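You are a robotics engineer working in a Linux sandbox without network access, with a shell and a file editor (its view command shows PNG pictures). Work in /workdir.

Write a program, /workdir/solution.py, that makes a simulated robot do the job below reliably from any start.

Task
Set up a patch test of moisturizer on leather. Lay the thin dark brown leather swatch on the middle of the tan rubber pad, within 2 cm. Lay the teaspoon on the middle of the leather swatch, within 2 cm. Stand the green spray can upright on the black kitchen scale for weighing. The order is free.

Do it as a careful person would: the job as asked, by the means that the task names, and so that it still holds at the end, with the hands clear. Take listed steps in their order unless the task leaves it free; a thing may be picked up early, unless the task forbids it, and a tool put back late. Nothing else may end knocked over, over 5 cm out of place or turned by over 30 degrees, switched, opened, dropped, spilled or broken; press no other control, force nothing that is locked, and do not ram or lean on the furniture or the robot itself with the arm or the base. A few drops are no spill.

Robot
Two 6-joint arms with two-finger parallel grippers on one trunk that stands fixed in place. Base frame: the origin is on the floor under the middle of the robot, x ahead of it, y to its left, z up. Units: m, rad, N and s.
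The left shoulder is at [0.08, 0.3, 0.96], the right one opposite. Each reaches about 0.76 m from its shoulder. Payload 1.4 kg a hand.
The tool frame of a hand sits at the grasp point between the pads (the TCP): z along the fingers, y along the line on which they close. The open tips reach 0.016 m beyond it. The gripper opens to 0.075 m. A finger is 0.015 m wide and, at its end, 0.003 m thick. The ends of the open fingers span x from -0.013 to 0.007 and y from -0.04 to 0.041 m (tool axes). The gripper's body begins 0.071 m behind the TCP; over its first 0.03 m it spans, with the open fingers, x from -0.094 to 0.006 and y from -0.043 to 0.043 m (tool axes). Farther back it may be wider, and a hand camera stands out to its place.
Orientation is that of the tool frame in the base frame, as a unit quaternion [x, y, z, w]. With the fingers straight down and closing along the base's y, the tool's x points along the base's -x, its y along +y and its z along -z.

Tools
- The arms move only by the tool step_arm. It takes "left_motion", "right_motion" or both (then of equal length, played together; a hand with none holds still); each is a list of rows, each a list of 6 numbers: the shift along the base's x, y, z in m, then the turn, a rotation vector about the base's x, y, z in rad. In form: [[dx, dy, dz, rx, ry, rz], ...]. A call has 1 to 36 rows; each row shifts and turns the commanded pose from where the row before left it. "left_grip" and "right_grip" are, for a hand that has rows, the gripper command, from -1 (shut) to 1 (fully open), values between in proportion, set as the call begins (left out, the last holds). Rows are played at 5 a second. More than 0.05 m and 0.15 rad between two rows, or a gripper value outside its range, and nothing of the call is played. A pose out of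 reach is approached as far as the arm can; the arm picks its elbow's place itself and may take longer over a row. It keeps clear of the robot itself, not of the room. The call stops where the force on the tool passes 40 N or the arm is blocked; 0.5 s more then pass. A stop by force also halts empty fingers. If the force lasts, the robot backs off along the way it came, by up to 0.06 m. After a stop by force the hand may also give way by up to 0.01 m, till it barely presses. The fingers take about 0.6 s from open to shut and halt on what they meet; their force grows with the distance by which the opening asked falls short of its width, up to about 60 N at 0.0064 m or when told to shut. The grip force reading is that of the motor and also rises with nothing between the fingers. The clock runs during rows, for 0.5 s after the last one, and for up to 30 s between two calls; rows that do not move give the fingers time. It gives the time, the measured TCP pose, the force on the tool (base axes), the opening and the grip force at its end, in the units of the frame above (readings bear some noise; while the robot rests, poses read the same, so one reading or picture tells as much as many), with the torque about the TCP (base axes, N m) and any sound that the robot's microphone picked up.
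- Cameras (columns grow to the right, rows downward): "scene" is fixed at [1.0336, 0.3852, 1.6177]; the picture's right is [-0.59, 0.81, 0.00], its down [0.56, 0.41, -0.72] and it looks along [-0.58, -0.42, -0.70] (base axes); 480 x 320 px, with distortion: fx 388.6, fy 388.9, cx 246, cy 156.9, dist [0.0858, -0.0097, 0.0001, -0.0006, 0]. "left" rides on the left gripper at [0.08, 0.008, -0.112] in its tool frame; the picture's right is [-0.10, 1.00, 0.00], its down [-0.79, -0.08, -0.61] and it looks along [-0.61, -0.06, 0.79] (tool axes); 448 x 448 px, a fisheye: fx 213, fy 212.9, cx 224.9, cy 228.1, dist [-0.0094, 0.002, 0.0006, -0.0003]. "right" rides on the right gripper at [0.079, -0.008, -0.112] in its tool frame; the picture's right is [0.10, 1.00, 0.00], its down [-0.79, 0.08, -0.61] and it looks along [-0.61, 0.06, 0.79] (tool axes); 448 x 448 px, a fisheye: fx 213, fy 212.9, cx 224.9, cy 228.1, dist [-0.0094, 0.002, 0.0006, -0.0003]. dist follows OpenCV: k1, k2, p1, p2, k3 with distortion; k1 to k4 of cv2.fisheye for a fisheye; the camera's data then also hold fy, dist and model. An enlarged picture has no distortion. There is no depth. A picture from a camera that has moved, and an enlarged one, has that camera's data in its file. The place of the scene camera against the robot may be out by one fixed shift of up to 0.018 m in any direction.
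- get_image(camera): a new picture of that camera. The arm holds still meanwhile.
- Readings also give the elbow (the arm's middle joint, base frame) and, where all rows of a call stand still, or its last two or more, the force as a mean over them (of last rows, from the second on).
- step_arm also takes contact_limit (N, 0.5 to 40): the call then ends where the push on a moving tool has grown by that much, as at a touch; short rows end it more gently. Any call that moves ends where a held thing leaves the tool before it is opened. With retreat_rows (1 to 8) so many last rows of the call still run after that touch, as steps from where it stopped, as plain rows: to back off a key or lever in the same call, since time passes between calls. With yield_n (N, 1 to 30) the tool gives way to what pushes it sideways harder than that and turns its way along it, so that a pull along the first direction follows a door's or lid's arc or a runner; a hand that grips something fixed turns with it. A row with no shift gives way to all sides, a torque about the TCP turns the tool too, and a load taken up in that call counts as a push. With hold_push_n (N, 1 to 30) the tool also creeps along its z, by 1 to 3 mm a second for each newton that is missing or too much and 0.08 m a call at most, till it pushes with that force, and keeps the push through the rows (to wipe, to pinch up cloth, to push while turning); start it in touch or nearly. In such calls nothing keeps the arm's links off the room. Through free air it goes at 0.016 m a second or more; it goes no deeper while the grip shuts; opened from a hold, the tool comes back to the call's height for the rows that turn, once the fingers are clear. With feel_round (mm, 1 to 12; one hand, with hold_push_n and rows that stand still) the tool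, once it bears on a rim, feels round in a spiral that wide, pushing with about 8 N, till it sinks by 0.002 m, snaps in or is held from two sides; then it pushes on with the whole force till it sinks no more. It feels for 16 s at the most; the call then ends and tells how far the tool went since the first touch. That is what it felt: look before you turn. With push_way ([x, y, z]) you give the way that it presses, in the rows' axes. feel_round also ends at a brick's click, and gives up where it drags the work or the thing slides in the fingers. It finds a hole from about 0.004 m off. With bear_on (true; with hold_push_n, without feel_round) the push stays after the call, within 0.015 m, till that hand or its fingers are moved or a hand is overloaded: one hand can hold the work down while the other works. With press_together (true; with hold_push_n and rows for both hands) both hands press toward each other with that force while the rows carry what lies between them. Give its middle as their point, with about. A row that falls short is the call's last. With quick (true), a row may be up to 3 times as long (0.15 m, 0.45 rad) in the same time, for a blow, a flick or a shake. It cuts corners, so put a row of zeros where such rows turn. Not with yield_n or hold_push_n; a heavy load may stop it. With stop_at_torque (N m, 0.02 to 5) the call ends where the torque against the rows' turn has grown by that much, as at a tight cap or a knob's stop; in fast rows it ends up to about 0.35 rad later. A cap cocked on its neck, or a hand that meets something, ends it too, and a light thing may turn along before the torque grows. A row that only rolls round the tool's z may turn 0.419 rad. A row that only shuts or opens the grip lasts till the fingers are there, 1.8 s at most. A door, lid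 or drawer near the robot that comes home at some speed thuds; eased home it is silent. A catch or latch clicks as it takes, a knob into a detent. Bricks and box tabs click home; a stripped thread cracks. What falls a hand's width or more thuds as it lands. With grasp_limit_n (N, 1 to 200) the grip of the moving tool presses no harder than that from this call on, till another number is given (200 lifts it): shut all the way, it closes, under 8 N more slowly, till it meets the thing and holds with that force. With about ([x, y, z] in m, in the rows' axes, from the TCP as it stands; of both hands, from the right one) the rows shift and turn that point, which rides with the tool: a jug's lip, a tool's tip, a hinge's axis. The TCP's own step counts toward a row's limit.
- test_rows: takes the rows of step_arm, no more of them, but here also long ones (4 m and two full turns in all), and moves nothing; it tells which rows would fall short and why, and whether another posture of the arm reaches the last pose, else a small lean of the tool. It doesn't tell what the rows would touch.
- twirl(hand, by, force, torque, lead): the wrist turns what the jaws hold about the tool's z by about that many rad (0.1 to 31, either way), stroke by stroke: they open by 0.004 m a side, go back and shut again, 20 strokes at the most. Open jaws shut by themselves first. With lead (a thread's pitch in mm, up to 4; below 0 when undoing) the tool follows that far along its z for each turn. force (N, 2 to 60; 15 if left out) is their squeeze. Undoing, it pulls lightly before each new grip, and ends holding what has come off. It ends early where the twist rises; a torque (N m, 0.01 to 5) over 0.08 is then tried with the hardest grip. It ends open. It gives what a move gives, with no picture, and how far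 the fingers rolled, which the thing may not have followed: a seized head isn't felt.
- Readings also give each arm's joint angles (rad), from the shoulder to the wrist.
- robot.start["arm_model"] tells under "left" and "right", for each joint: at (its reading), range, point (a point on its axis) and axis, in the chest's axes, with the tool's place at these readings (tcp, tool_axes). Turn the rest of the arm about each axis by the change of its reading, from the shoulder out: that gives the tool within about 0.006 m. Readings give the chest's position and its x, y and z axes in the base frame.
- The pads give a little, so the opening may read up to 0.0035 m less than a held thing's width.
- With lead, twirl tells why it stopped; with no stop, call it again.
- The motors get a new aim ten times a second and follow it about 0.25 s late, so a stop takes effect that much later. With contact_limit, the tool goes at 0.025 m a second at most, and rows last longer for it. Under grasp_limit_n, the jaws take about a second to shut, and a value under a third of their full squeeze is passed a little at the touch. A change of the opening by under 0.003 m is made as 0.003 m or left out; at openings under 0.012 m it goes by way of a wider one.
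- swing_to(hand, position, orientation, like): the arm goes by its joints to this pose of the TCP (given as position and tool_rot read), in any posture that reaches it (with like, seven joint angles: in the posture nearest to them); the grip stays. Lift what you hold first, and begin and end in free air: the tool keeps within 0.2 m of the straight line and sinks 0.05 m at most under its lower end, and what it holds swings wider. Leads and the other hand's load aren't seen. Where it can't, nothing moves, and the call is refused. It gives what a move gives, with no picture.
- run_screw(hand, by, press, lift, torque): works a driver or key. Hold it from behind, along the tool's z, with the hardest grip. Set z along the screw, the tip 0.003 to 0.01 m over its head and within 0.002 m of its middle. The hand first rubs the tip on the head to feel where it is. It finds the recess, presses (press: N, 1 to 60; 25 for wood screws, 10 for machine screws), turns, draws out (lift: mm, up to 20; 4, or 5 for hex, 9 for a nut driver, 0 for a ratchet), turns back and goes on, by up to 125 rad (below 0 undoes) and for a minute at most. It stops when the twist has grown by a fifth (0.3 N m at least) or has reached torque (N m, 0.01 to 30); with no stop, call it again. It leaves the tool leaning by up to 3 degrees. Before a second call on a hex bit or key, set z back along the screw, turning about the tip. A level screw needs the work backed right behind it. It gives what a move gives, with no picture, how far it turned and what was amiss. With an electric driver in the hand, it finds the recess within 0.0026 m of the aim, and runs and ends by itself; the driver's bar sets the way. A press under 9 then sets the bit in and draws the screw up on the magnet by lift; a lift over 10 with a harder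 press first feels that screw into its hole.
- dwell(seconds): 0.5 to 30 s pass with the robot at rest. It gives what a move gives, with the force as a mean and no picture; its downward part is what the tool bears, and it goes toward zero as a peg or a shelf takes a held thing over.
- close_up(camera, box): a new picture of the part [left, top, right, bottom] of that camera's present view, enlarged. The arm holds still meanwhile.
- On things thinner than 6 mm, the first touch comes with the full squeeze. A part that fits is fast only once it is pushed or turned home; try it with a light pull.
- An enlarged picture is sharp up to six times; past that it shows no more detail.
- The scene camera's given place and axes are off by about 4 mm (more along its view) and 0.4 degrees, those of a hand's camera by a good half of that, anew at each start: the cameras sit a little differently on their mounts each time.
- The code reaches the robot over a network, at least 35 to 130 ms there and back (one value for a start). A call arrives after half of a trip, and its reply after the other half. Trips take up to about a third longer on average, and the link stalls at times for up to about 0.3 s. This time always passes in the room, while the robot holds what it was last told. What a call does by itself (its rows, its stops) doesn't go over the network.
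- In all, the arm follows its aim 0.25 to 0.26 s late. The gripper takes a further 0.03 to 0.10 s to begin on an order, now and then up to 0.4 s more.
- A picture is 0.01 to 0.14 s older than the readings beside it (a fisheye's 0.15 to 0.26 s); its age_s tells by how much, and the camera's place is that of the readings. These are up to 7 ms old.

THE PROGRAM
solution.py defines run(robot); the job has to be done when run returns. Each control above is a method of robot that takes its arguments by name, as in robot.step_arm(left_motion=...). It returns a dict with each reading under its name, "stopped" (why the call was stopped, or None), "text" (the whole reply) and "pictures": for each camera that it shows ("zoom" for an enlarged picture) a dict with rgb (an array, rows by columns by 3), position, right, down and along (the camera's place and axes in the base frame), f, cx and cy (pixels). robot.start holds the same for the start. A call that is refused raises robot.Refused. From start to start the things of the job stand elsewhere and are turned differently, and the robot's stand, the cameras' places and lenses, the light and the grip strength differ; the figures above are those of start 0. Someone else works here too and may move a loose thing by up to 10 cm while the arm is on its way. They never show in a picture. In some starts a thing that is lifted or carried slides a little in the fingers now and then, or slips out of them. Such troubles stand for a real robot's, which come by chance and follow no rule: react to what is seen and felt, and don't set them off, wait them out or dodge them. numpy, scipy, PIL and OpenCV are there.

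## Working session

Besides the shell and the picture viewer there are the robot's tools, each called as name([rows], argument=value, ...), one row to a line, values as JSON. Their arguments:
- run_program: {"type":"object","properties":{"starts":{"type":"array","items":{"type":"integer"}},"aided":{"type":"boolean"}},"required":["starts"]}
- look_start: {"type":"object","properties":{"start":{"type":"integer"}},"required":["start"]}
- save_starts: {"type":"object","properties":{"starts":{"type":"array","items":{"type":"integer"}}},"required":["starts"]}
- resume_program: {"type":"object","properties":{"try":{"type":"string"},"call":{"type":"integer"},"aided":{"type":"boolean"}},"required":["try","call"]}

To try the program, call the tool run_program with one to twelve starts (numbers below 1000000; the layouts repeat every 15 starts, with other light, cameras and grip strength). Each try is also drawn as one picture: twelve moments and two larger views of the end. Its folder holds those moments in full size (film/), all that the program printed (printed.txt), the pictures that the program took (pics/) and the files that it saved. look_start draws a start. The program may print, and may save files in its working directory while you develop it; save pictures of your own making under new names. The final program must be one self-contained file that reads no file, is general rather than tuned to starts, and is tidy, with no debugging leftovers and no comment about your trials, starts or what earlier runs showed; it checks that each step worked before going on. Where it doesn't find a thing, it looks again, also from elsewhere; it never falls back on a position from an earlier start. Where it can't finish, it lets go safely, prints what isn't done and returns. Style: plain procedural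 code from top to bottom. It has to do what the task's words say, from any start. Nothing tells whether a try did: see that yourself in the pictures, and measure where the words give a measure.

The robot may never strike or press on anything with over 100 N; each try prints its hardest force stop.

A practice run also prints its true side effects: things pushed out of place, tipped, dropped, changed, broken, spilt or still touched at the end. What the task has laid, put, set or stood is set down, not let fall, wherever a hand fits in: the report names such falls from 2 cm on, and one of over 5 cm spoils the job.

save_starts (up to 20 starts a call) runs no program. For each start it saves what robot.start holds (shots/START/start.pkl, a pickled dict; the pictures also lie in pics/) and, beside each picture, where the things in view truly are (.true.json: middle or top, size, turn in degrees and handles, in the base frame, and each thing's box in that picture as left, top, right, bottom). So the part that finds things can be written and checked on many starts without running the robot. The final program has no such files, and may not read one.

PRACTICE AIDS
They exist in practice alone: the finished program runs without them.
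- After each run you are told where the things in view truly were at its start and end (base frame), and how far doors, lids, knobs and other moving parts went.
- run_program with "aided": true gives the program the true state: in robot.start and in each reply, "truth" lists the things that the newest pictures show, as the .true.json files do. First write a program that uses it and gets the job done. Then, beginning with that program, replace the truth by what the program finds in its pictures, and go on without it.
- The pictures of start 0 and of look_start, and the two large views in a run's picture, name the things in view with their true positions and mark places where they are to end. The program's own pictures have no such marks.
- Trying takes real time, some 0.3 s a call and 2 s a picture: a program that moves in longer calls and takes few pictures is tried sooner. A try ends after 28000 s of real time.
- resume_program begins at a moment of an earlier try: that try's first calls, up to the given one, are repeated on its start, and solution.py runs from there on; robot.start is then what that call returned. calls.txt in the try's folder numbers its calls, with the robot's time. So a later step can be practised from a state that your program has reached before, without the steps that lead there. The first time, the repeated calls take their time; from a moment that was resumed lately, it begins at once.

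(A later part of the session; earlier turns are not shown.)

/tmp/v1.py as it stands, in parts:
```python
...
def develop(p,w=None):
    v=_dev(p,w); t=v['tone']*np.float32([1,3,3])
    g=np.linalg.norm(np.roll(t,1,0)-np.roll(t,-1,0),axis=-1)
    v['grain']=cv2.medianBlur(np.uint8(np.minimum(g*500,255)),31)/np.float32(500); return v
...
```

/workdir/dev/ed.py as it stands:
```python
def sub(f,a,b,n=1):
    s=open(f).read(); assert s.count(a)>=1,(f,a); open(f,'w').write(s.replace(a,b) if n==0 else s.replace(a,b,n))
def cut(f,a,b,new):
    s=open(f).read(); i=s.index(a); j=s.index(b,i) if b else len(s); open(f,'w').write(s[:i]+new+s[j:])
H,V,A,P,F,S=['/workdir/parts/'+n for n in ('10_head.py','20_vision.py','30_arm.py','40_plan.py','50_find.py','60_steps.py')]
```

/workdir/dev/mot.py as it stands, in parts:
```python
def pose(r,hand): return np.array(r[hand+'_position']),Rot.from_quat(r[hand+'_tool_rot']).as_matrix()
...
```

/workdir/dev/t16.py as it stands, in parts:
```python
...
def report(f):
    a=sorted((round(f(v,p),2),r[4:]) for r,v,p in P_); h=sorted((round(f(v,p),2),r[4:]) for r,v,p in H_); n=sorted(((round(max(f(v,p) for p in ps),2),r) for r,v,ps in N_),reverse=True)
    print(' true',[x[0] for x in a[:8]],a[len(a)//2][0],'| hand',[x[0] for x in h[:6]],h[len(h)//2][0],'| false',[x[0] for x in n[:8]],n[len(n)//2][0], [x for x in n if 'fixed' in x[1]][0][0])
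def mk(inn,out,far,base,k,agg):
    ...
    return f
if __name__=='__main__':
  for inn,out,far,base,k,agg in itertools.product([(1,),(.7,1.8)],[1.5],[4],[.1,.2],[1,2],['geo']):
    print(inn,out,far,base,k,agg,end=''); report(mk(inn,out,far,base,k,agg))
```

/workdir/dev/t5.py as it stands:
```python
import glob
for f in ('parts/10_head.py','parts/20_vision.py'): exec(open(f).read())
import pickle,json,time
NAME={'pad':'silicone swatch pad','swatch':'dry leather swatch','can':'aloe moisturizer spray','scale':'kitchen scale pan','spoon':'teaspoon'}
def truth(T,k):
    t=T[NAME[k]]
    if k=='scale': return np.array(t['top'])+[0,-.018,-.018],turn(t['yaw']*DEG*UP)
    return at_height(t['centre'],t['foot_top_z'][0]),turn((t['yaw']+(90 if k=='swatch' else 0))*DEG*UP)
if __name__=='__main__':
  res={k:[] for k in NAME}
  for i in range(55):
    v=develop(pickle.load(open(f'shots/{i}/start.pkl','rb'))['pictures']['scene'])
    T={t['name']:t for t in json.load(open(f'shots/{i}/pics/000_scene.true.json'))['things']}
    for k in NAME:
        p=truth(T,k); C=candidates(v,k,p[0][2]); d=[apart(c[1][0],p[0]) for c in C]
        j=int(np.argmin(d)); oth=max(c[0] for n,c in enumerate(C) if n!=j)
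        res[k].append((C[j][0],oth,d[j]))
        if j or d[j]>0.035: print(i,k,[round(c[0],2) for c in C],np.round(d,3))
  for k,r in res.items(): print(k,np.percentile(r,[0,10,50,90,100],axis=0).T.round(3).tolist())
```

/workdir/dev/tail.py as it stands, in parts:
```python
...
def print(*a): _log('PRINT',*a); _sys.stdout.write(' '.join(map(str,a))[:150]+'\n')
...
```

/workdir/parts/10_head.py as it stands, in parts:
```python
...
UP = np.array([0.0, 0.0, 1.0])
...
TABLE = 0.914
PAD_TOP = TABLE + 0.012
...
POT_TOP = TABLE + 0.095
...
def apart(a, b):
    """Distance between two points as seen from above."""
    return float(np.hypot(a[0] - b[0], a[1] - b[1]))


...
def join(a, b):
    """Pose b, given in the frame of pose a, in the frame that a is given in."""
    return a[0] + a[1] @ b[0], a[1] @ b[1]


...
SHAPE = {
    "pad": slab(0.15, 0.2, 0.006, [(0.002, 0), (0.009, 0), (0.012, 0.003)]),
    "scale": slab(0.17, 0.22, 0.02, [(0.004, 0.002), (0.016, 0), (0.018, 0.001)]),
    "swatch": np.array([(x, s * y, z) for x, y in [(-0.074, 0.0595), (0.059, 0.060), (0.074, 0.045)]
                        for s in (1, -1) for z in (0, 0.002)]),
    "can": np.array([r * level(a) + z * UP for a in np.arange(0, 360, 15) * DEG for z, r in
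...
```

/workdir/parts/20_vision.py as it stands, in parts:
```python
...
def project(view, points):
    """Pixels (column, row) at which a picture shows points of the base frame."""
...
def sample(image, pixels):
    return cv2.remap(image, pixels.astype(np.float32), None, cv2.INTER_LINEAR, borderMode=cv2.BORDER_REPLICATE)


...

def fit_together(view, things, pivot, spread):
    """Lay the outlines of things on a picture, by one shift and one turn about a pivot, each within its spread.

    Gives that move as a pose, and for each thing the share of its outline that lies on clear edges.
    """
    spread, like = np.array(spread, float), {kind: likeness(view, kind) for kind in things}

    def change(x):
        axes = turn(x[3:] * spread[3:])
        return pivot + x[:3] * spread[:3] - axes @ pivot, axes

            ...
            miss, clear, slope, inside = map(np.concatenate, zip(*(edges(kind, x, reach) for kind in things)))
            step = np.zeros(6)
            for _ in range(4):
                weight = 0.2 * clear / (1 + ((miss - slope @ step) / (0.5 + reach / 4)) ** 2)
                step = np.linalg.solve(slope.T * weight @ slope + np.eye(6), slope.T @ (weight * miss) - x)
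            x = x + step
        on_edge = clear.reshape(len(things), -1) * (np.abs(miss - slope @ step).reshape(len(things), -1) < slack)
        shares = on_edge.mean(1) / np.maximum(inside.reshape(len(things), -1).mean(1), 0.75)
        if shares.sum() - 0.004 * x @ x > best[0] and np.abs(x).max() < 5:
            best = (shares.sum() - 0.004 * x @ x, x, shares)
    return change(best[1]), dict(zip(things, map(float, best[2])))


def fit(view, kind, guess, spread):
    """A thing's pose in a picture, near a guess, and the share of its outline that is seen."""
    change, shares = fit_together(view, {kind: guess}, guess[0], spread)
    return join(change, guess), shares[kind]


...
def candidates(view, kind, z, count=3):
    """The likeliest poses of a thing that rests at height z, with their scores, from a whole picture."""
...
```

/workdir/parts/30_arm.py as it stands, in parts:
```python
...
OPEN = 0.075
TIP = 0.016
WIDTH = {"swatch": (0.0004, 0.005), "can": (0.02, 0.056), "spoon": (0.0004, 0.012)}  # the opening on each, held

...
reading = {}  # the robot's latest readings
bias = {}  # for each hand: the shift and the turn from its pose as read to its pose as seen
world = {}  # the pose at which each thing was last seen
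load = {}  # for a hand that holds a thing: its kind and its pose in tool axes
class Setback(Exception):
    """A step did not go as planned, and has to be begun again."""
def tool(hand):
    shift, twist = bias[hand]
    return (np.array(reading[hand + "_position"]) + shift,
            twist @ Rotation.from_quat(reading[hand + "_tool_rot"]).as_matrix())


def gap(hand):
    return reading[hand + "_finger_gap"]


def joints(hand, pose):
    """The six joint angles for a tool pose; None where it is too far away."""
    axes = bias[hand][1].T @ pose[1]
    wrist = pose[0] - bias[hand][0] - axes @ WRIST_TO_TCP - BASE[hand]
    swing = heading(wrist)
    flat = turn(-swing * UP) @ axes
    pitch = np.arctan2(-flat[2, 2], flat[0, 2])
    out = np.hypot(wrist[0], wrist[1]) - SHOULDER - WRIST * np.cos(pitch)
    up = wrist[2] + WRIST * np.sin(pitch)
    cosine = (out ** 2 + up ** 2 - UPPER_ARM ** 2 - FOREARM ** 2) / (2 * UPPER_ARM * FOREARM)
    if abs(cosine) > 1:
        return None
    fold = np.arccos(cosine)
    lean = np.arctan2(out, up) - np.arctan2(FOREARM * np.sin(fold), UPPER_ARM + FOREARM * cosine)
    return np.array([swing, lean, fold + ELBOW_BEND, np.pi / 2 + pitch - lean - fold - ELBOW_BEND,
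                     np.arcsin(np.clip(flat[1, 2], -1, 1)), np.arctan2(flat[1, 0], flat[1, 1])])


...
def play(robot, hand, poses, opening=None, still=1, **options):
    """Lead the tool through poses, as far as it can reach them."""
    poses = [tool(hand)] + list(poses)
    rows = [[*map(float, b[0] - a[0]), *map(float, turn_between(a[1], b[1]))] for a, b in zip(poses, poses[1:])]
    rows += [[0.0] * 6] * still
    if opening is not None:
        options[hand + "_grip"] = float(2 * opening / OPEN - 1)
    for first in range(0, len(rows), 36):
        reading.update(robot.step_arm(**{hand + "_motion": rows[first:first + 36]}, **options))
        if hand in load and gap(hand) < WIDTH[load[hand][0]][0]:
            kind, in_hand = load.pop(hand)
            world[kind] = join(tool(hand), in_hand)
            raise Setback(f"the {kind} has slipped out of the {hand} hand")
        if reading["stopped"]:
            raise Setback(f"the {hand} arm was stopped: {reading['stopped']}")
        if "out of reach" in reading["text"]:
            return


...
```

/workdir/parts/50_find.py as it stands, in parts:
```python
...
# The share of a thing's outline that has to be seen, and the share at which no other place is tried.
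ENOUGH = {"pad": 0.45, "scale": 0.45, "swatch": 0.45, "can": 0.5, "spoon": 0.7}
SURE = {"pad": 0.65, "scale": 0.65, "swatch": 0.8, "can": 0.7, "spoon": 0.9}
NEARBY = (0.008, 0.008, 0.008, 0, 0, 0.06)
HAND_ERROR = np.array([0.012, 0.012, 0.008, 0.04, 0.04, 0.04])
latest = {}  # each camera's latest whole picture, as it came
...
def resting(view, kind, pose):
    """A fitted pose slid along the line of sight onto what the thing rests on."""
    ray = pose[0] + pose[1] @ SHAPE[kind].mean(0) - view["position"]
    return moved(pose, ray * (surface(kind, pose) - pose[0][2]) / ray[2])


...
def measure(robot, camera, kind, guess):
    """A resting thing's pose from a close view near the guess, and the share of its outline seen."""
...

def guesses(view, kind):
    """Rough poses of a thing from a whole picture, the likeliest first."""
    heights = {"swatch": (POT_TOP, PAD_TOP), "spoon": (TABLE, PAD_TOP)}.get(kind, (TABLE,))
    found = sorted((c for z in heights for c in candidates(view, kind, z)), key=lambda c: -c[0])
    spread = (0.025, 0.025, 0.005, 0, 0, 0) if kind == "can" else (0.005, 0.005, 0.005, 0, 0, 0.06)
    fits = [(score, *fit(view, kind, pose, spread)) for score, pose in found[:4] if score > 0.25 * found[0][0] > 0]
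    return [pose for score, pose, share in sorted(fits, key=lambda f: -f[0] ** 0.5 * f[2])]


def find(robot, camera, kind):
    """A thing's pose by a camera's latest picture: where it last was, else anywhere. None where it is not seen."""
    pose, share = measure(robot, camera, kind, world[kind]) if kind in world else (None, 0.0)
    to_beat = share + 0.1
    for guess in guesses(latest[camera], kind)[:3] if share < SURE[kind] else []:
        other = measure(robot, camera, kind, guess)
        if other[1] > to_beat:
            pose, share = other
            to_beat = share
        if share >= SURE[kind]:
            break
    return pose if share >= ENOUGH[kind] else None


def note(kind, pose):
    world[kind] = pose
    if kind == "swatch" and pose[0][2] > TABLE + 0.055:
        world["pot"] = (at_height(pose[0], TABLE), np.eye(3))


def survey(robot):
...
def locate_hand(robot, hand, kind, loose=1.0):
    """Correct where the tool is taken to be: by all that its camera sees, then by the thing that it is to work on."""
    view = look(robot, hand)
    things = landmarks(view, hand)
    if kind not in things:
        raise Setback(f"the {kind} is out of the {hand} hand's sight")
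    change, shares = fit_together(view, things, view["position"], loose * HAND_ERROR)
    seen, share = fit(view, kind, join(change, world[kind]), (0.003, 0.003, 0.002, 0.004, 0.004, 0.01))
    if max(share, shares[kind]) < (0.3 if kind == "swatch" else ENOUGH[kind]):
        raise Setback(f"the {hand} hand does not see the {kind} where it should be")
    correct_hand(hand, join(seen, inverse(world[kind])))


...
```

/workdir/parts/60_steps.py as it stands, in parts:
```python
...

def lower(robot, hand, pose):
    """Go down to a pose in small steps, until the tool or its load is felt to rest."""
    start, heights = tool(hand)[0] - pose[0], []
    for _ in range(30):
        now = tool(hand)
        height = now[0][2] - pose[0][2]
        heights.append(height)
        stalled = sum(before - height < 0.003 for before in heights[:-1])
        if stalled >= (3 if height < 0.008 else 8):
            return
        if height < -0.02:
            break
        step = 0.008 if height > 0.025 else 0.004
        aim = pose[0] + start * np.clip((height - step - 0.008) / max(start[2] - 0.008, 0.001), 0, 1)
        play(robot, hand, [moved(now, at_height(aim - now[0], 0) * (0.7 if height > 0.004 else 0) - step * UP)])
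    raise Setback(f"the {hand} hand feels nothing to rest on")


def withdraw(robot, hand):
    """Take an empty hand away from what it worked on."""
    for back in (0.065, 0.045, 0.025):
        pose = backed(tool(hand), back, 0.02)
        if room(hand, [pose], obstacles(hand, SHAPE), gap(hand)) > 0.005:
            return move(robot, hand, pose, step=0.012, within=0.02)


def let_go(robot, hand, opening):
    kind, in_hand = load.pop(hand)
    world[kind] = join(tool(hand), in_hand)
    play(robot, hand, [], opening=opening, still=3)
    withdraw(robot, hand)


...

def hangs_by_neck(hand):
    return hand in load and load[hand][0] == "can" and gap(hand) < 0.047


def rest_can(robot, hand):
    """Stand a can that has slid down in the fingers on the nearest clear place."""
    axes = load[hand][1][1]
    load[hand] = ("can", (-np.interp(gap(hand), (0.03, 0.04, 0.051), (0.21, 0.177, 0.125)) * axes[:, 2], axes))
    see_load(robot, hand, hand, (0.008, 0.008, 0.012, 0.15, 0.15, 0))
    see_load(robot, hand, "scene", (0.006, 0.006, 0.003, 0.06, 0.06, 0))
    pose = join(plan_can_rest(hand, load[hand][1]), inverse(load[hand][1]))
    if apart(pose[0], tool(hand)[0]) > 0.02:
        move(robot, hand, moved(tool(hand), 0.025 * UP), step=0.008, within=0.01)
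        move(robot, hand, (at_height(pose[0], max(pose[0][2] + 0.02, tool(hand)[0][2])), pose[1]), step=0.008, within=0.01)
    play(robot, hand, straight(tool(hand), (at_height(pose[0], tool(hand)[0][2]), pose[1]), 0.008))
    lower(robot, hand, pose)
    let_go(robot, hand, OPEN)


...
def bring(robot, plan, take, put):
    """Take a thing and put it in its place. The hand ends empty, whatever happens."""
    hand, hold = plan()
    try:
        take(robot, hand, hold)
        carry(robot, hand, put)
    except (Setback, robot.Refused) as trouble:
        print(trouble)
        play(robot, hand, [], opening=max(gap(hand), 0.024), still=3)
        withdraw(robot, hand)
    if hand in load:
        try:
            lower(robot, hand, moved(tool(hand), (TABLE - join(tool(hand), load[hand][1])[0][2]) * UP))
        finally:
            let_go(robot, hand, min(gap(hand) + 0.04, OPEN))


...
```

View /workdir/dev/m.png

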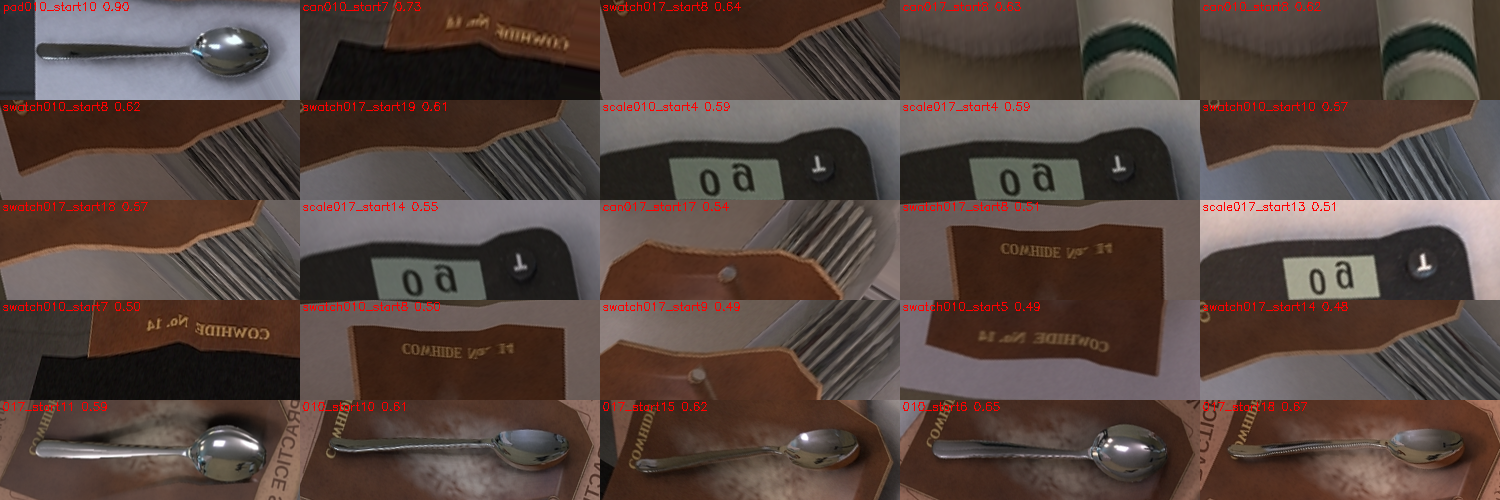

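```bash
cd /workdir; cat > dev/t17.py <<'E'
exec(open('/workdir/dev/t16.py').read().split("if __name__=='__main__':\n  for")[0])
N_=[n for n in N_ if n[0]!='pad010_start10']
def mk2(base,k,asym,lo,hi):
    def f(view,pose):
        side=SHAPE['spoon'][:len(SHAPE['spoon'])//2]
        x=np.linspace(-0.066,0.066,72); half,z=(np.interp(x,side[:,0],side[:,k_])[:,None] for k_ in (1,2))
        def tones(y):
            pts=np.dstack(np.broadcast_arrays(x[:,None],y,z))
            return (sample(view['tone'],project(view,pts@pose[1].T+pose[0]))*[1,3,3]).reshape(12,-1,3)
        ins=tones(half*np.linspace(-.85,.85,9)); sides=[tones(s*(half+np.linspace(lo,hi,5))) for s in (1,-1)]
        g=[np.median(s,1,keepdims=True) for s in sides]
        dev=np.min([np.linalg.norm(ins-a,axis=-1) for a in g],0).mean(1)
        un=sum(np.linalg.norm(s-a,axis=-1).mean(1) for s,a in zip(sides,g))/2*k+asym*np.linalg.norm(g[0]-g[1],axis=-1)[:,0]
        good=np.clip(dev/(base+un)-0.5,0,1)
        return float(np.sqrt(good[:8].mean()*good[8:].mean()))
    return f
for a in itertools.product([.04,.08],[1,1.5],[0,.2,.4],[.002],[.005]):
    print(a,end=''); report(mk2(*a))
E
python3 dev/t17.py
```

```text
(0.04, 1, 0, 0.002, 0.005) true [0.89, 0.91, 0.95, 0.98, 0.98, 0.99, 1.0, 1.0] 1.0 | hand [0.8, 0.82, 0.83, 0.84, 0.86, 0.86] 0.95 | false [1.0, 1.0, 1.0, 1.0, 1.0, 1.0, 1.0, 1.0] 0.85 0.4
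(0.04, 1, 0.2, 0.002, 0.005) true [0.64, 0.69, 0.8, 0.84, 0.86, 0.87, 0.88, 0.91] 1.0 | hand [0.59, 0.6, 0.62, 0.63, 0.64, 0.65] 0.87 | false [0.98, 0.9, 0.85, 0.79, 0.78, 0.75, 0.75, 0.72] 0.43 0.07
(0.04, 1, 0.4, 0.002, 0.005) true [0.34, 0.4, 0.63, 0.65, 0.67, 0.7, 0.71, 0.74] 0.97 | hand [0.28, 0.28, 0.31, 0.33, 0.34, 0.36] 0.68 | false [0.73, 0.7, 0.5, 0.5, 0.49, 0.45, 0.44, 0.42] 0.19 0.0
(0.04, 1.5, 0, 0.002, 0.005) true [0.74, 0.81, 0.85, 0.87, 0.93, 0.95, 0.96, 0.96] 1.0 | hand [0.73, 0.74, 0.74, 0.74, 0.75, 0.77] 0.89 | false [1.0, 1.0, 1.0, 1.0, 1.0, 1.0, 1.0, 1.0] 0.76 0.24
(0.04, 1.5, 0.2, 0.002, 0.005) true [0.51, 0.59, 0.72, 0.73, 0.74, 0.74, 0.78, 0.79] 0.99 | hand [0.47, 0.49, 0.52, 0.53, 0.55, 0.55] 0.77 | false [0.95, 0.86, 0.78, 0.74, 0.69, 0.68, 0.68, 0.61] 0.3 0.03
(0.04, 1.5, 0.4, 0.002, 0.005) true [0.28, 0.29, 0.52, 0.53, 0.56, 0.58, 0.59, 0.63] 0.94 | hand [0.24, 0.24, 0.25, 0.25, 0.26, 0.27] 0.62 | false [0.7, 0.61, 0.5, 0.42, 0.38, 0.38, 0.37, 0.35] 0.12 0.0
(0.08, 1, 0, 0.002, 0.005) true [0.81, 0.85, 0.89, 0.95, 0.96, 0.97, 0.98, 0.99] 1.0 | hand [0.75, 0.77, 0.78, 0.79, 0.81, 0.82] 0.9 | false [1.0, 1.0, 1.0, 1.0, 1.0, 1.0, 1.0, 1.0] 0.77 0.28
(0.08, 1, 0.2, 0.002, 0.005) true [0.56, 0.6, 0.77, 0.78, 0.81, 0.82, 0.84, 0.84] 1.0 | hand [0.51, 0.52, 0.52, 0.52, 0.55, 0.57] 0.8 | false [0.97, 0.82, 0.81, 0.75, 0.66, 0.63, 0.63, 0.61] 0.33 0.05
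(0.08, 1, 0.4, 0.002, 0.005) true [0.29, 0.31, 0.57, 0.57, 0.62, 0.65, 0.67, 0.67] 0.95 | hand [0.23, 0.24, 0.25, 0.27, 0.28, 0.3] 0.64 | false [0.71, 0.61, 0.5, 0.43, 0.4, 0.4, 0.39, 0.36] 0.14 0.0
(0.08, 1.5, 0, 0.002, 0.005) true [0.62, 0.74, 0.8, 0.81, 0.86, 0.91, 0.91, 0.94] 1.0 | hand [0.67, 0.7, 0.71, 0.71, 0.72, 0.74] 0.85 | false [1.0, 1.0, 1.0, 1.0, 1.0, 1.0, 1.0, 0.99] 0.66 0.16
(0.08, 1.5, 0.2, 0.002, 0.005) true [0.4, 0.51, 0.64, 0.65, 0.68, 0.68, 0.71, 0.72] 0.97 | hand [0.4, 0.42, 0.44, 0.45, 0.48, 0.48] 0.7 | false [0.91, 0.76, 0.73, 0.71, 0.6, 0.54, 0.54, 0.5] 0.23 0.02
(0.08, 1.5, 0.4, 0.002, 0.005) true [0.22, 0.25, 0.43, 0.47, 0.51, 0.51, 0.53, 0.55] 0.93 | hand [0.18, 0.19, 0.2, 0.2, 0.21, 0.21] 0.55 | false [0.68, 0.54, 0.5, 0.36, 0.35, 0.34, 0.32, 0.31] 0.08 0.0
```

```bash
cd /workdir; cat > dev/t17.py <<'E'
exec(open('/workdir/dev/t16.py').read().split("if __name__=='__main__':\n  for")[0])
N_=[n for n in N_ if n[0]!='pad010_start10']
def mk2(base,k,w,glint,grey):
    def f(view,pose):
        side=SHAPE['spoon'][:len(SHAPE['spoon'])//2]
        x=np.linspace(-0.066,0.066,72); half,z=(np.interp(x,side[:,0],side[:,k_])[:,None] for k_ in (1,2))
        def tones(y):
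            pts=np.dstack(np.broadcast_arrays(x[:,None],y,z))
            return (sample(view['tone'],project(view,pts@pose[1].T+pose[0]))*[1,3,3]).reshape(12,-1,3)
        ins=tones(half*np.linspace(-.85,.85,9)); sides=[tones(s*(half+np.linspace(.002,.005,5))) for s in (1,-1)]
        g=[np.median(s,1,keepdims=True) for s in sides]
        dev=np.min([np.linalg.norm(ins-a,axis=-1) for a in g],0).mean(1)
        un=sum(np.linalg.norm(s-a,axis=-1).mean(1) for s,a in zip(sides,g))/2*k+np.linalg.norm((g[0]-g[1])*w,axis=-1)[:,0]
        good=np.clip(dev/(base+un)-0.5,0,1)
        s=np.sqrt(good[:8].mean()*good[8:].mean())
        if glint: s*=min(1,np.ptp(np.percentile(ins[8:,:,0],[5,95]))/glint)
        if grey: s*=np.mean(np.linalg.norm(np.median(ins,1)[:,1:],axis=-1)<grey)
        return float(s)
    return f
for a in itertools.product([.04],[1],[(.1,.5,.5),(.2,.7,.7),(.1,1,1)],[0,.8],[0,.9]):
    print(a,end=''); report(mk2(*a))
e=mk((.7,1.8),1.5,4,.1,1,'geo'); r=mk2(.04,1,(.1,.5,.5),0,0); print('product',end=''); report(lambda v,p:e(v,p)*r(v,p))
E
python3 dev/t17.py
```

```text
(0.04, 1, (0.1, 0.5, 0.5), 0, 0) true [0.35, 0.59, 0.61, 0.63, 0.71, 0.73, 0.78, 0.88] 1.0 | hand [0.73, 0.74, 0.75, 0.75, 0.77, 0.78] 0.89 | false [0.91, 0.89, 0.79, 0.79, 0.76, 0.75, 0.73, 0.72] 0.21 0.1
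(0.04, 1, (0.1, 0.5, 0.5), 0, 0.9) true [0.26, 0.44, 0.61, 0.63, 0.71, 0.73, 0.78, 0.88] 1.0 | hand [0.73, 0.74, 0.75, 0.75, 0.77, 0.78] 0.89 | false [0.91, 0.89, 0.79, 0.79, 0.76, 0.73, 0.72, 0.51] 0.14 0.1
(0.04, 1, (0.1, 0.5, 0.5), 0.8, 0) true [0.35, 0.59, 0.61, 0.63, 0.71, 0.73, 0.78, 0.88] 1.0 | hand [0.73, 0.74, 0.75, 0.75, 0.77, 0.78] 0.88 | false [0.91, 0.89, 0.79, 0.79, 0.76, 0.75, 0.73, 0.72] 0.17 0.05
(0.04, 1, (0.1, 0.5, 0.5), 0.8, 0.9) true [0.26, 0.44, 0.61, 0.63, 0.71, 0.73, 0.78, 0.88] 1.0 | hand [0.73, 0.74, 0.75, 0.75, 0.77, 0.78] 0.88 | false [0.91, 0.89, 0.79, 0.79, 0.76, 0.73, 0.72, 0.51] 0.13 0.05
(0.04, 1, (0.2, 0.7, 0.7), 0, 0) true [0.21, 0.42, 0.47, 0.49, 0.57, 0.59, 0.62, 0.65] 1.0 | hand [0.56, 0.56, 0.57, 0.58, 0.6, 0.62] 0.8 | false [0.72, 0.69, 0.51, 0.51, 0.48, 0.46, 0.45, 0.45] 0.13 0.04
(0.04, 1, (0.2, 0.7, 0.7), 0, 0.9) true [0.16, 0.32, 0.47, 0.49, 0.57, 0.59, 0.62, 0.65] 1.0 | hand [0.56, 0.56, 0.57, 0.58, 0.6, 0.62] 0.8 | false [0.69, 0.51, 0.48, 0.45, 0.45, 0.45, 0.43, 0.42] 0.09 0.04
(0.04, 1, (0.2, 0.7, 0.7), 0.8, 0) true [0.21, 0.42, 0.47, 0.49, 0.57, 0.59, 0.62, 0.65] 1.0 | hand [0.56, 0.56, 0.57, 0.58, 0.6, 0.62] 0.8 | false [0.72, 0.69, 0.51, 0.51, 0.48, 0.45, 0.45, 0.45] 0.12 0.02
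(0.04, 1, (0.2, 0.7, 0.7), 0.8, 0.9) true [0.16, 0.32, 0.47, 0.49, 0.57, 0.59, 0.62, 0.65] 1.0 | hand [0.56, 0.56, 0.57, 0.58, 0.6, 0.62] 0.8 | false [0.69, 0.51, 0.48, 0.45, 0.45, 0.45, 0.43, 0.39] 0.09 0.02
(0.04, 1, (0.1, 1, 1), 0, 0) true [0.11, 0.27, 0.34, 0.35, 0.41, 0.45, 0.49, 0.68] 1.0 | hand [0.67, 0.67, 0.68, 0.68, 0.68, 0.69] 0.83 | false [0.74, 0.74, 0.68, 0.52, 0.5, 0.43, 0.43, 0.38] 0.1 0.05
(0.04, 1, (0.1, 1, 1), 0, 0.9) true [0.08, 0.2, 0.34, 0.35, 0.41, 0.45, 0.49, 0.68] 1.0 | hand [0.67, 0.67, 0.68, 0.68, 0.68, 0.69] 0.83 | false [0.74, 0.74, 0.52, 0.43, 0.4, 0.38, 0.37, 0.34] 0.07 0.05
(0.04, 1, (0.1, 1, 1), 0.8, 0) true [0.11, 0.27, 0.34, 0.35, 0.41, 0.45, 0.49, 0.68] 1.0 | hand [0.67, 0.67, 0.68, 0.68, 0.68, 0.69] 0.82 | false [0.74, 0.74, 0.68, 0.52, 0.5, 0.43, 0.4, 0.38] 0.09 0.02
(0.04, 1, (0.1, 1, 1), 0.8, 0.9) true [0.08, 0.2, 0.34, 0.35, 0.41, 0.45, 0.49, 0.68] 1.0 | hand [0.67, 0.67, 0.68, 0.68, 0.68, 0.69] 0.82 | false [0.74, 0.74, 0.52, 0.43, 0.38, 0.37, 0.37, 0.34] 0.07 0.02
product true [0.27, 0.46, 0.47, 0.49, 0.52, 0.56, 0.56, 0.63] 0.93 | hand [0.59, 0.6, 0.62, 0.66, 0.66, 0.68] 0.8 | false [0.51, 0.49, 0.46, 0.44, 0.38, 0.34, 0.34, 0.32] 0.09 0.04
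```

```bash
cd /workdir; cat > dev/t17.py <<'E'
exec(open('/workdir/dev/t16.py').read().split("if __name__=='__main__':\n  for")[0])
N_=[n for n in N_ if n[0]!='pad010_start10']
def mk2(base,k,w,pct,n,near):
    def f(view,pose):
        side=SHAPE['spoon'][:len(SHAPE['spoon'])//2]
        x=np.linspace(-0.066,0.066,72); half,z=(np.interp(x,side[:,0],side[:,k_])[:,None] for k_ in (1,2))
        def tones(y):
            pts=np.dstack(np.broadcast_arrays(x[:,None],y,z))
            return (sample(view['tone'],project(view,pts@pose[1].T+pose[0]))*[1,3,3]).reshape(n,-1,3)
        ins=tones(half*np.linspace(-.85,.85,9)); sides=[tones(s*(half+np.linspace(*near,4))) for s in (1,-1)]
        g=[np.median(s,1,keepdims=True) for s in sides]
        dev=np.percentile(np.min([np.linalg.norm(ins-a,axis=-1) for a in g],0),pct,axis=1)
        un=np.max([np.linalg.norm(s-a,axis=-1).mean(1) for s,a in zip(sides,g)],0)*k+np.linalg.norm((g[0]-g[1])*w,axis=-1)[:,0]
        good=np.clip(dev/(base+un)-0.5,0,1)
        return float(np.sqrt(good[:n*2//3].mean()*good[n*2//3:].mean()))
    return f
if __name__=='__main__':
  for a in itertools.product([.03],[.7,1.2],[(.1,.1,.1),(.2,.2,.2)],[30,50],[12,24],[(.0015,.0035)]):
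    print(a,end=''); report(mk2(*a))
E
python3 dev/t17.py | sed 's/0\././g'
```

```text
(.03, .7, (.1, .1, .1), 30, 12, (.0015, .0035)) true [.63, .66, .7, .75, .79, .89, .89, .91] .99 | hand [.63, .65, .65, .66, .68, .7] .85 | false [.98, .89, .87, .86, .8, .78, .74, .72] .28 .0
(.03, .7, (.1, .1, .1), 30, 24, (.0015, .0035)) true [.69, .77, .78, .79, .82, .9, .9, .9] .99 | hand [.69, .7, .71, .72, .74, .78] .91 | false [.99, .95, .94, .91, .89, .81, .75, .75] .36 .03
(.03, .7, (.1, .1, .1), 50, 12, (.0015, .0035)) true [.78, .79, .83, .93, .94, .94, .94, .95] 1.0 | hand [.71, .72, .76, .76, .78, .8] .93 | false [1.0, 1.0, .99, .97, .97, .96, .94, .94] .55 .0
(.03, .7, (.1, .1, .1), 50, 24, (.0015, .0035)) true [.86, .89, .9, .93, .95, .96, .97, .98] 1.0 | hand [.83, .84, .84, .88, .9, .92] .97 | false [1.0, 1.0, 1.0, 1.0, .99, .96, .96, .96] .62 .06
(.03, .7, (.2, .2, .2), 30, 12, (.0015, .0035)) true [.41, .55, .63, .64, .69, .7, .79, .82] .95 | hand [.38, .44, .48, .49, .5, .52] .75 | false [.71, .69, .64, .59, .58, .51, .45, .43] .13 .0
(.03, .7, (.2, .2, .2), 30, 24, (.0015, .0035)) true [.44, .66, .68, .68, .72, .79, .81, .82] .97 | hand [.54, .54, .55, .56, .58, .58] .82 | false [.75, .74, .74, .66, .65, .5, .47, .45] .22 .01
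(.03, .7, (.2, .2, .2), 50, 12, (.0015, .0035)) true [.6, .66, .79, .82, .83, .86, .87, .9] 1.0 | hand [.59, .6, .64, .66, .67, .7] .89 | false [.97, .84, .83, .83, .79, .79, .74, .74] .36 .0
(.03, .7, (.2, .2, .2), 50, 24, (.0015, .0035)) true [.7, .78, .81, .86, .88, .92, .92, .93] .99 | hand [.69, .73, .74, .75, .76, .78] .93 | false [.98, .89, .88, .88, .87, .84, .79, .78] .4 .04
(.03, 1.2, (.1, .1, .1), 30, 12, (.0015, .0035)) true [.46, .48, .49, .55, .61, .66, .66, .76] .93 | hand [.38, .48, .5, .51, .55, .56] .74 | false [.83, .78, .76, .74, .67, .64, .56, .55] .17 .0
(.03, 1.2, (.1, .1, .1), 30, 24, (.0015, .0035)) true [.52, .62, .62, .64, .66, .72, .77, .84] .96 | hand [.55, .56, .56, .58, .6, .62] .82 | false [.89, .86, .86, .81, .74, .7, .69, .61] .28 .0
(.03, 1.2, (.1, .1, .1), 50, 12, (.0015, .0035)) true [.58, .61, .68, .71, .76, .79, .83, .89] .99 | hand [.6, .63, .67, .67, .69, .69] .85 | false [.96, .92, .91, .9, .89, .87, .85, .81] .37 .0
(.03, 1.2, (.1, .1, .1), 50, 24, (.0015, .0035)) true [.73, .78, .78, .79, .81, .87, .89, .91] .99 | hand [.68, .69, .71, .75, .77, .78] .92 | false [.98, .97, .96, .95, .95, .91, .9, .88] .49 .02
(.03, 1.2, (.2, .2, .2), 30, 12, (.0015, .0035)) true [.29, .39, .4, .49, .49, .51, .55, .61] .88 | hand [.32, .33, .33, .33, .36, .38] .6 | false [.54, .52, .46, .46, .44, .43, .33, .33] .06 .0
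(.03, 1.2, (.2, .2, .2), 30, 24, (.0015, .0035)) true [.33, .5, .51, .52, .61, .62, .67, .72] .93 | hand [.42, .43, .43, .45, .46, .47] .71 | false [.61, .61, .55, .54, .54, .48, .4, .36] .14 .0
(.03, 1.2, (.2, .2, .2), 50, 12, (.0015, .0035)) true [.44, .5, .59, .63, .66, .66, .7, .76] .95 | hand [.49, .52, .52, .54, .55, .55] .8 | false [.87, .73, .72, .71, .7, .67, .6, .59] .21 .0
(.03, 1.2, (.2, .2, .2), 50, 24, (.0015, .0035)) true [.58, .65, .7, .7, .73, .75, .82, .85] .97 | hand [.57, .61, .62, .64, .65, .66] .86 | false [.91, .79, .79, .77, .76, .76, .69, .67] .31 .01
```

```bash
cd /workdir; python3 - <<'E'
exec(open('dev/ed.py').read())
sub(V,'''def fit_together(''','''def stands_out(view, pose):
    """From 0 to 1: how well a spoon at this pose differs, all along it, from an even ground on both its sides."""
    side, x = SHAPE["spoon"][:len(SHAPE["spoon"]) // 2], np.linspace(-0.066, 0.066, 72)[:, None]
    half, z = (np.interp(x, side[:, 0], side[:, k]) for k in (1, 2))
    margin = max(0.0015, 1.2 * np.linalg.norm(pose[0] - view["position"]) / view["f"]) + np.linspace(0, 0.002, 4)
    inside, *sides = (
        (sample(view["tone"], project(view, np.dstack(np.broadcast_arrays(x, y, z)) @ pose[1].T + pose[0]))
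         * [1, 3, 3]).reshape(24, -1, 3) for y in (half * np.linspace(-0.85, 0.85, 9), half + margin, -half - margin))
    grounds = np.median(sides, axis=2, keepdims=True)
    contrast = np.percentile(np.linalg.norm(inside - grounds, axis=-1).min(0), 30, axis=1)
    unrest = (1.2 * np.linalg.norm(sides - grounds, axis=-1).mean(2).max(0)
              + 0.2 * np.linalg.norm(grounds[0] - grounds[1], axis=-1)[:, 0])
    clear = np.clip(contrast / (0.03 + unrest) - 0.5, 0, 1)
    return np.sqrt(clear[:16].mean() * clear[16:].mean())


def fit_together(''')
sub(V,'''        if shares.sum() - 0.004''','''        shares *= [stands_out(view, join(change(x), pose)) if kind == "spoon" else 1 for kind, pose in things.items()]
        if shares.sum() - 0.004''')
E
cat > dev/t18.py <<'E'
import os; os.environ['OMP_NUM_THREADS']='1'; os.environ['OPENBLAS_NUM_THREADS']='1'
import sys,glob,pickle,json
for f in sorted(glob.glob('/workdir/parts/*.py')): exec(open(f).read())
exec(open('dev/t5.py').read().split("import pickle,json,time")[1].split("if __name__")[0])
cv2.setNumThreads(1)
from multiprocessing import Pool
def one(i):
    v=develop(pickle.load(open(f'shots/{i}/start.pkl','rb'))['pictures']['scene'])
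    T={t['name']:t for t in json.load(open(f'shots/{i}/pics/000_scene.true.json'))['things']}
    world.clear(); out=[]
    for k in NAME:
        p=truth(T,k)
        if k in sys.argv[1].split(','):
            G=guesses(v,k); d=[apart(g[0],p[0]) for g in G]
            if not d or d[0]>0.035: out.append((i,k,np.round(d,2).tolist()))
        note(k,p)
    return out
with Pool() as P:
    for o in P.map(one,range(55)):
        for x in o: print(*x)
E
time python3 dev/t18.py can,spoon
```

```text
11 spoon [0.22, 0.14, 0.32, 0.65]
21 can [0.07, 0.03, 0.09]
22 can [0.04, 0.1, 0.08]
37 can [0.04, 0.05, 0.03]
38 can [0.04, 0.03, 0.02]
47 spoon [0.41, 0.28, 0.01, 0.48]
49 spoon [0.59, 0.33, 0.02, 0.34]
50 can [0.04, 0.03, 0.05]
54 can [0.04, 0.02, 0.05]
real	1m39.419s
user	3m10.295s
sys	0m4.883s
```

```bash
cd /workdir; python3 - <<'E'
import cv2,numpy as np,json
ims=[]
for i in (11,47,49,37):
    im=cv2.imread(f'shots/{i}/pics/000_scene.png'); im=cv2.resize(im,None,fx=1.5,fy=1.5,interpolation=cv2.INTER_CUBIC)
    for t in json.load(open(f'shots/{i}/pics/000_scene.true.json'))['things']:
        if t['name'] in('teaspoon',):
            b=[int(1.5*v) for v in t['box']]; cv2.rectangle(im,(b[0]-6,b[1]-6),(b[2]+6,b[3]+6),(0,0,255),1)
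    ims.append(im)
cv2.imwrite('dev/m.png',np.vstack([np.hstack(ims[:2]),np.hstack(ims[2:])]))
E
```

```text
(no output)
```

View /workdir/dev/m.png

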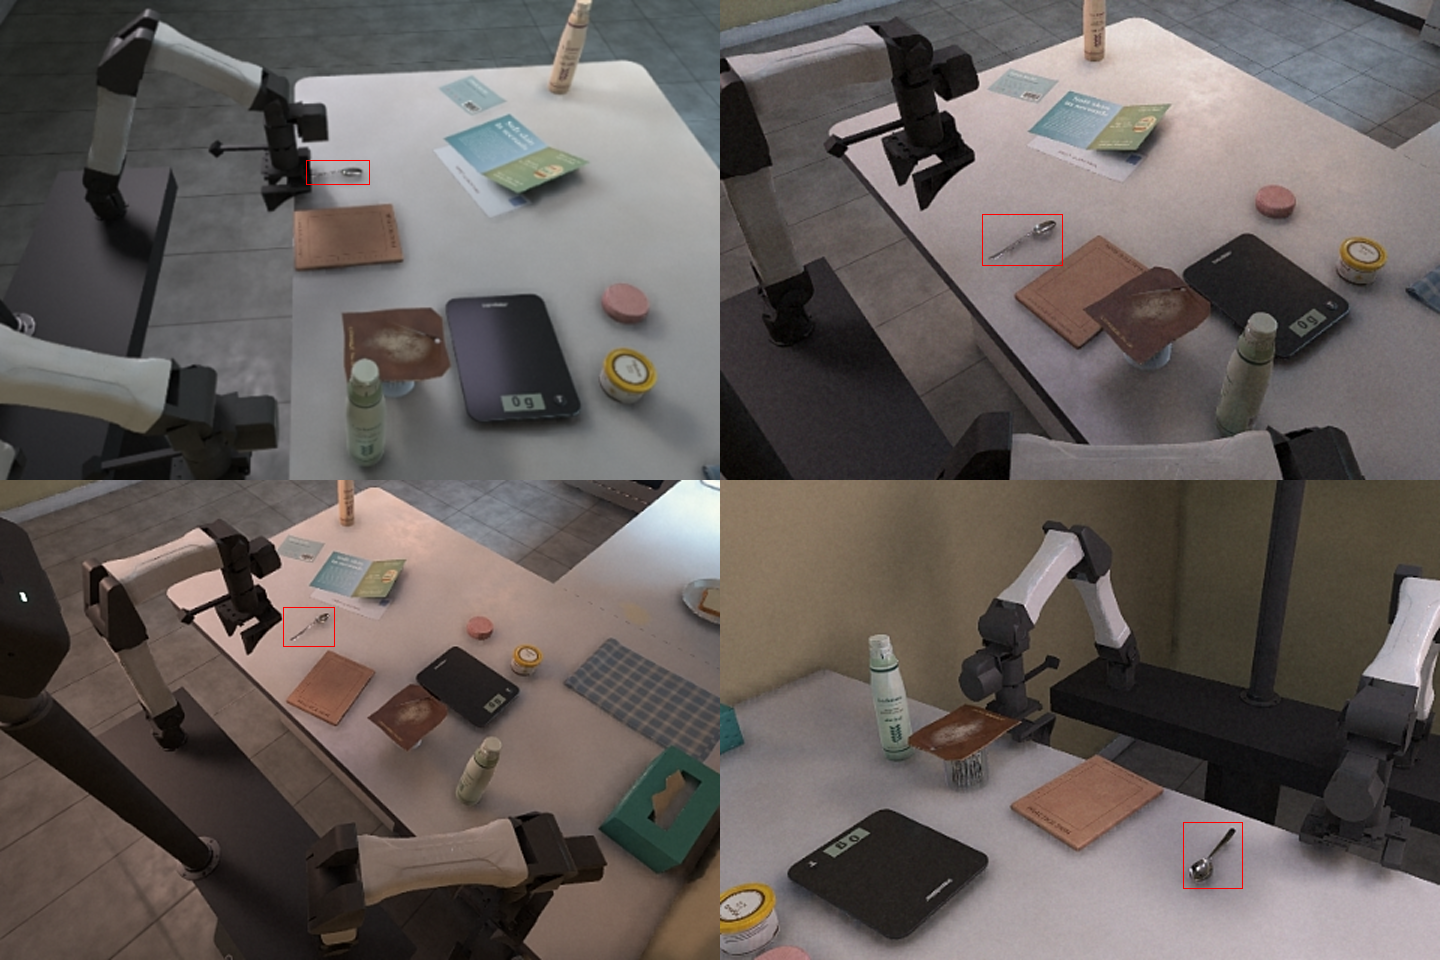

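```bash
cd /workdir; cat > /tmp/t19.py <<'E'
exec(open('dev/t18.py').read().split("def one")[0])
def one(i):
    v=develop(pickle.load(open(f'shots/{i}/start.pkl','rb'))['pictures']['scene'])
    T={t['name']:t for t in json.load(open(f'shots/{i}/pics/000_scene.true.json'))['things']}
    world.clear(); out=[]
    for k in ('pad','scale','can'):
        p=truth(T,k); g=guesses(v,k)[0]; g=resting(v,k,g); out.append((g[0]-p[0])[:2]*1e3)
    return i,np.round(out).astype(int).tolist(),v['position'].round(2)
with Pool() as P: R=P.map(one,range(55))
for r in R:
    if np.linalg.norm(r[1],axis=1).max()>27: print(*r)
print(np.percentile([np.linalg.norm(r[1][0]) for r in R],[50,90,100]))
E
python3 /tmp/t19.py
```

```text
13 [[-53, -83], [-3, -8], [0, -6]] [0.07 0.44 1.77]
21 [[-23, -14], [-21, -24], [-34, -63]] [0.72 0.77 1.63]
22 [[15, 9], [16, 7], [21, 24]] [0.67 0.71 1.52]
28 [[-10, -8], [-12, -9], [-20, -26]] [0.91 0.67 2.06]
37 [[17, 5], [13, 6], [29, 21]] [1.25 0.39 1.52]
38 [[17, 15], [13, 11], [19, 24]] [1.11 0.5  1.54]
50 [[27, 10], [24, 8], [30, 17]] [1.08 0.84 1.74]
54 [[-13, 11], [-12, 6], [-19, 27]] [0.18 0.75 1.62]
[15.03329638 21.12329048 98.47842403]
```

```bash
cd /workdir; python3 - <<'E'
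exec(open('dev/ed.py').read())
sub(F,'''"can": 0.5, "spoon": 0.7}''','''"can": 0.55, "spoon": 0.35}''')
sub(F,'''"can": 0.7, "spoon": 0.9}''','''"can": 0.72, "spoon": 0.75}''')
sub(F,'''HAND_ERROR = np.array([0.012, 0.012, 0.008,''','''HAND_ERROR = np.array([0.013, 0.013, 0.008,''')
cut(F,'def guesses(','def note(','''def guesses(view, kind):
    """Rough poses of a thing from a whole picture, the likeliest first."""
    heights = {"swatch": (POT_TOP, PAD_TOP), "spoon": (TABLE, PAD_TOP)}.get(kind, (TABLE,))
    found = sorted((c for z in heights for c in candidates(view, kind, z, 4)), key=lambda c: -c[0])
    found = [(score, pose) for score, pose in found[:6] if score > 0.25 * found[0][0] > 0]
    if kind == "spoon":
        return [pose for score, pose in found]
    spread = (0.025, 0.025, 0.005, 0, 0, 0) if kind == "can" else (0.005, 0.005, 0.005, 0, 0, 0.06)
    fits = [(score, *fit(view, kind, pose, spread)) for score, pose in found[:4]]
    return [pose for score, pose, share in sorted(fits, key=lambda f: -f[0] ** 0.5 * f[2])[:3]]


def find(robot, camera, kind):
    """A thing's pose by a camera's latest picture: where it last was, else anywhere. None where it is not seen."""
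    pose, share = measure(robot, camera, kind, world[kind]) if kind in world else (None, 0.0)
    to_beat = share + (0.35 if kind == "spoon" else 0.1)
    for guess in guesses(latest[camera], kind) if share < SURE[kind] else []:
        other = measure(robot, camera, kind, guess)
        if apart(other[0][0], guess[0]) > 0.015:
            other = measure(robot, camera, kind, other[0])
        if other[1] > to_beat:
            pose, share = other
            to_beat = share
        if share >= SURE[kind]:
            break
    return pose if share >= ENOUGH[kind] else None


''')
sub(F,'''(0.3 if kind == "swatch" else ENOUGH[kind])''','''min(ENOUGH[kind], 0.3 if kind == "swatch" else 0.45)''')
sub(A,'''WIDTH = {"swatch": (0.0004, 0.005), "can": (0.02, 0.056), "spoon": (0.0004, 0.012)}  # the opening on each, held''',
'''WIDTH = {"swatch": (0.0004, 0.005), "can": (0.048, 0.056), "spoon": (0.0004, 0.012)}  # the opening on each, well held''')
sub(A,'''        reading.update(robot.step_arm(**{hand + "_motion": rows[first:first + 36]}, **options))
        if hand in load and gap(hand) < WIDTH[load[hand][0]][0]:
            kind, in_hand = load.pop(hand)
            world[kind] = join(tool(hand), in_hand)
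            raise Setback(f"the {kind} has slipped out of the {hand} hand")
''','''        before = gap(hand)
        reading.update(robot.step_arm(**{hand + "_motion": rows[first:first + 36]}, **options))
        if hand in load and gap(hand) < WIDTH[load[hand][0]][0] / 2:
            kind, in_hand = load.pop(hand)
            world[kind] = join(tool(hand), in_hand)
            raise Setback(f"the {kind} has slipped out of the {hand} hand")
        if hangs_by_neck(hand) and gap(hand) < before - 0.002:
            raise Setback("the can has slid down in the fingers")
''')
sub(A,'''def joints(hand, pose):''','''def hangs_by_neck(hand):
    return hand in load and load[hand][0] == "can" and gap(hand) < WIDTH["can"][0]


def joints(hand, pose):''')
cut(S,'def hangs_by_neck(','def rest_can(','')
sub(A,'''"swatch": (0.0004, 0.005)''','''"swatch": (0.0006, 0.005)''')
sub(A,'''"spoon": (0.0004, 0.012)''','''"spoon": (0.0008, 0.012)''')
sub(S,'''def lower(robot, hand, pose):
    """Go down to a pose in small steps, until the tool or its load is felt to rest."""''','''def lower(robot, hand, pose, beyond=0.02):
    """Go down to a pose in small steps, or up to so far beyond it, until the tool or its load is felt to rest."""''')
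sub(S,'''for _ in range(30):
        now''','''for _ in range(45):
        now''')
sub(S,'if height < -0.02:','if height < -beyond:')
sub(S,'''    lower(robot, hand, pose)
    let_go(robot, hand, OPEN)


def stand_can''','''    lower(robot, hand, pose, 0.05)
    let_go(robot, hand, OPEN)


def stand_can''')
sub(S,'''        play(robot, hand, [], opening=max(gap(hand), 0.024), still=3)
        withdraw(robot, hand)
''','''        play(robot, hand, [], opening=min(gap(hand) + 0.024, OPEN), still=3)
        withdraw(robot, hand)
        bias[hand] = (np.zeros(3), np.eye(3))
''')
sub(S,'''[0][2]) * UP))
        finally''','''[0][2]) * UP), 0.06)
        finally''')
E
grep -h "grip.* gap" runs/017_*/log.txt | sed 's/.*gap=//' | cut -d/ -f1 | sort | uniq -c | tr '\n' ';'; grep -n "slipped\|slid down" runs/01*/log.txt | cut -c1-110
```

```text
      5 0.001;      7 0.0011;      1 0.005;      1 0.0051;      2 0.0052;      1 0.0053;      5 0.0054;      1 0.0055;      2 0.0056;      1 0.0058;      1 0.0446;      3 0.0508;      2 0.0509;      2 0.051;      2 0.0511;      1 0.0512;runs/010_start9/log.txt:40:PRINT the swatch has slipped out of the left hand
runs/015_start12/log.txt:41:PRINT the swatch has slipped out of the left hand
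runs/016_start11/log.txt:51:PRINT the swatch has slipped out of the left hand
runs/016_start13/log.txt:43:PRINT the swatch has slipped out of the left hand
runs/016_start14/log.txt:41:PRINT the swatch has slipped out of the left hand
runs/016_start3/log.txt:41:PRINT the swatch has slipped out of the right hand
runs/016_start9/log.txt:40:PRINT the swatch has slipped out of the left hand
runs/017_start11/log.txt:168:PRINT the spoon has slipped out of the left hand
runs/017_start14/log.txt:172:PRINT the spoon has slipped out of the left hand
runs/017_start15/log.txt:93:PRINT the can has slid down in the fingers
runs/017_start9/log.txt:91:PRINT the can has slipped out of the right hand
```

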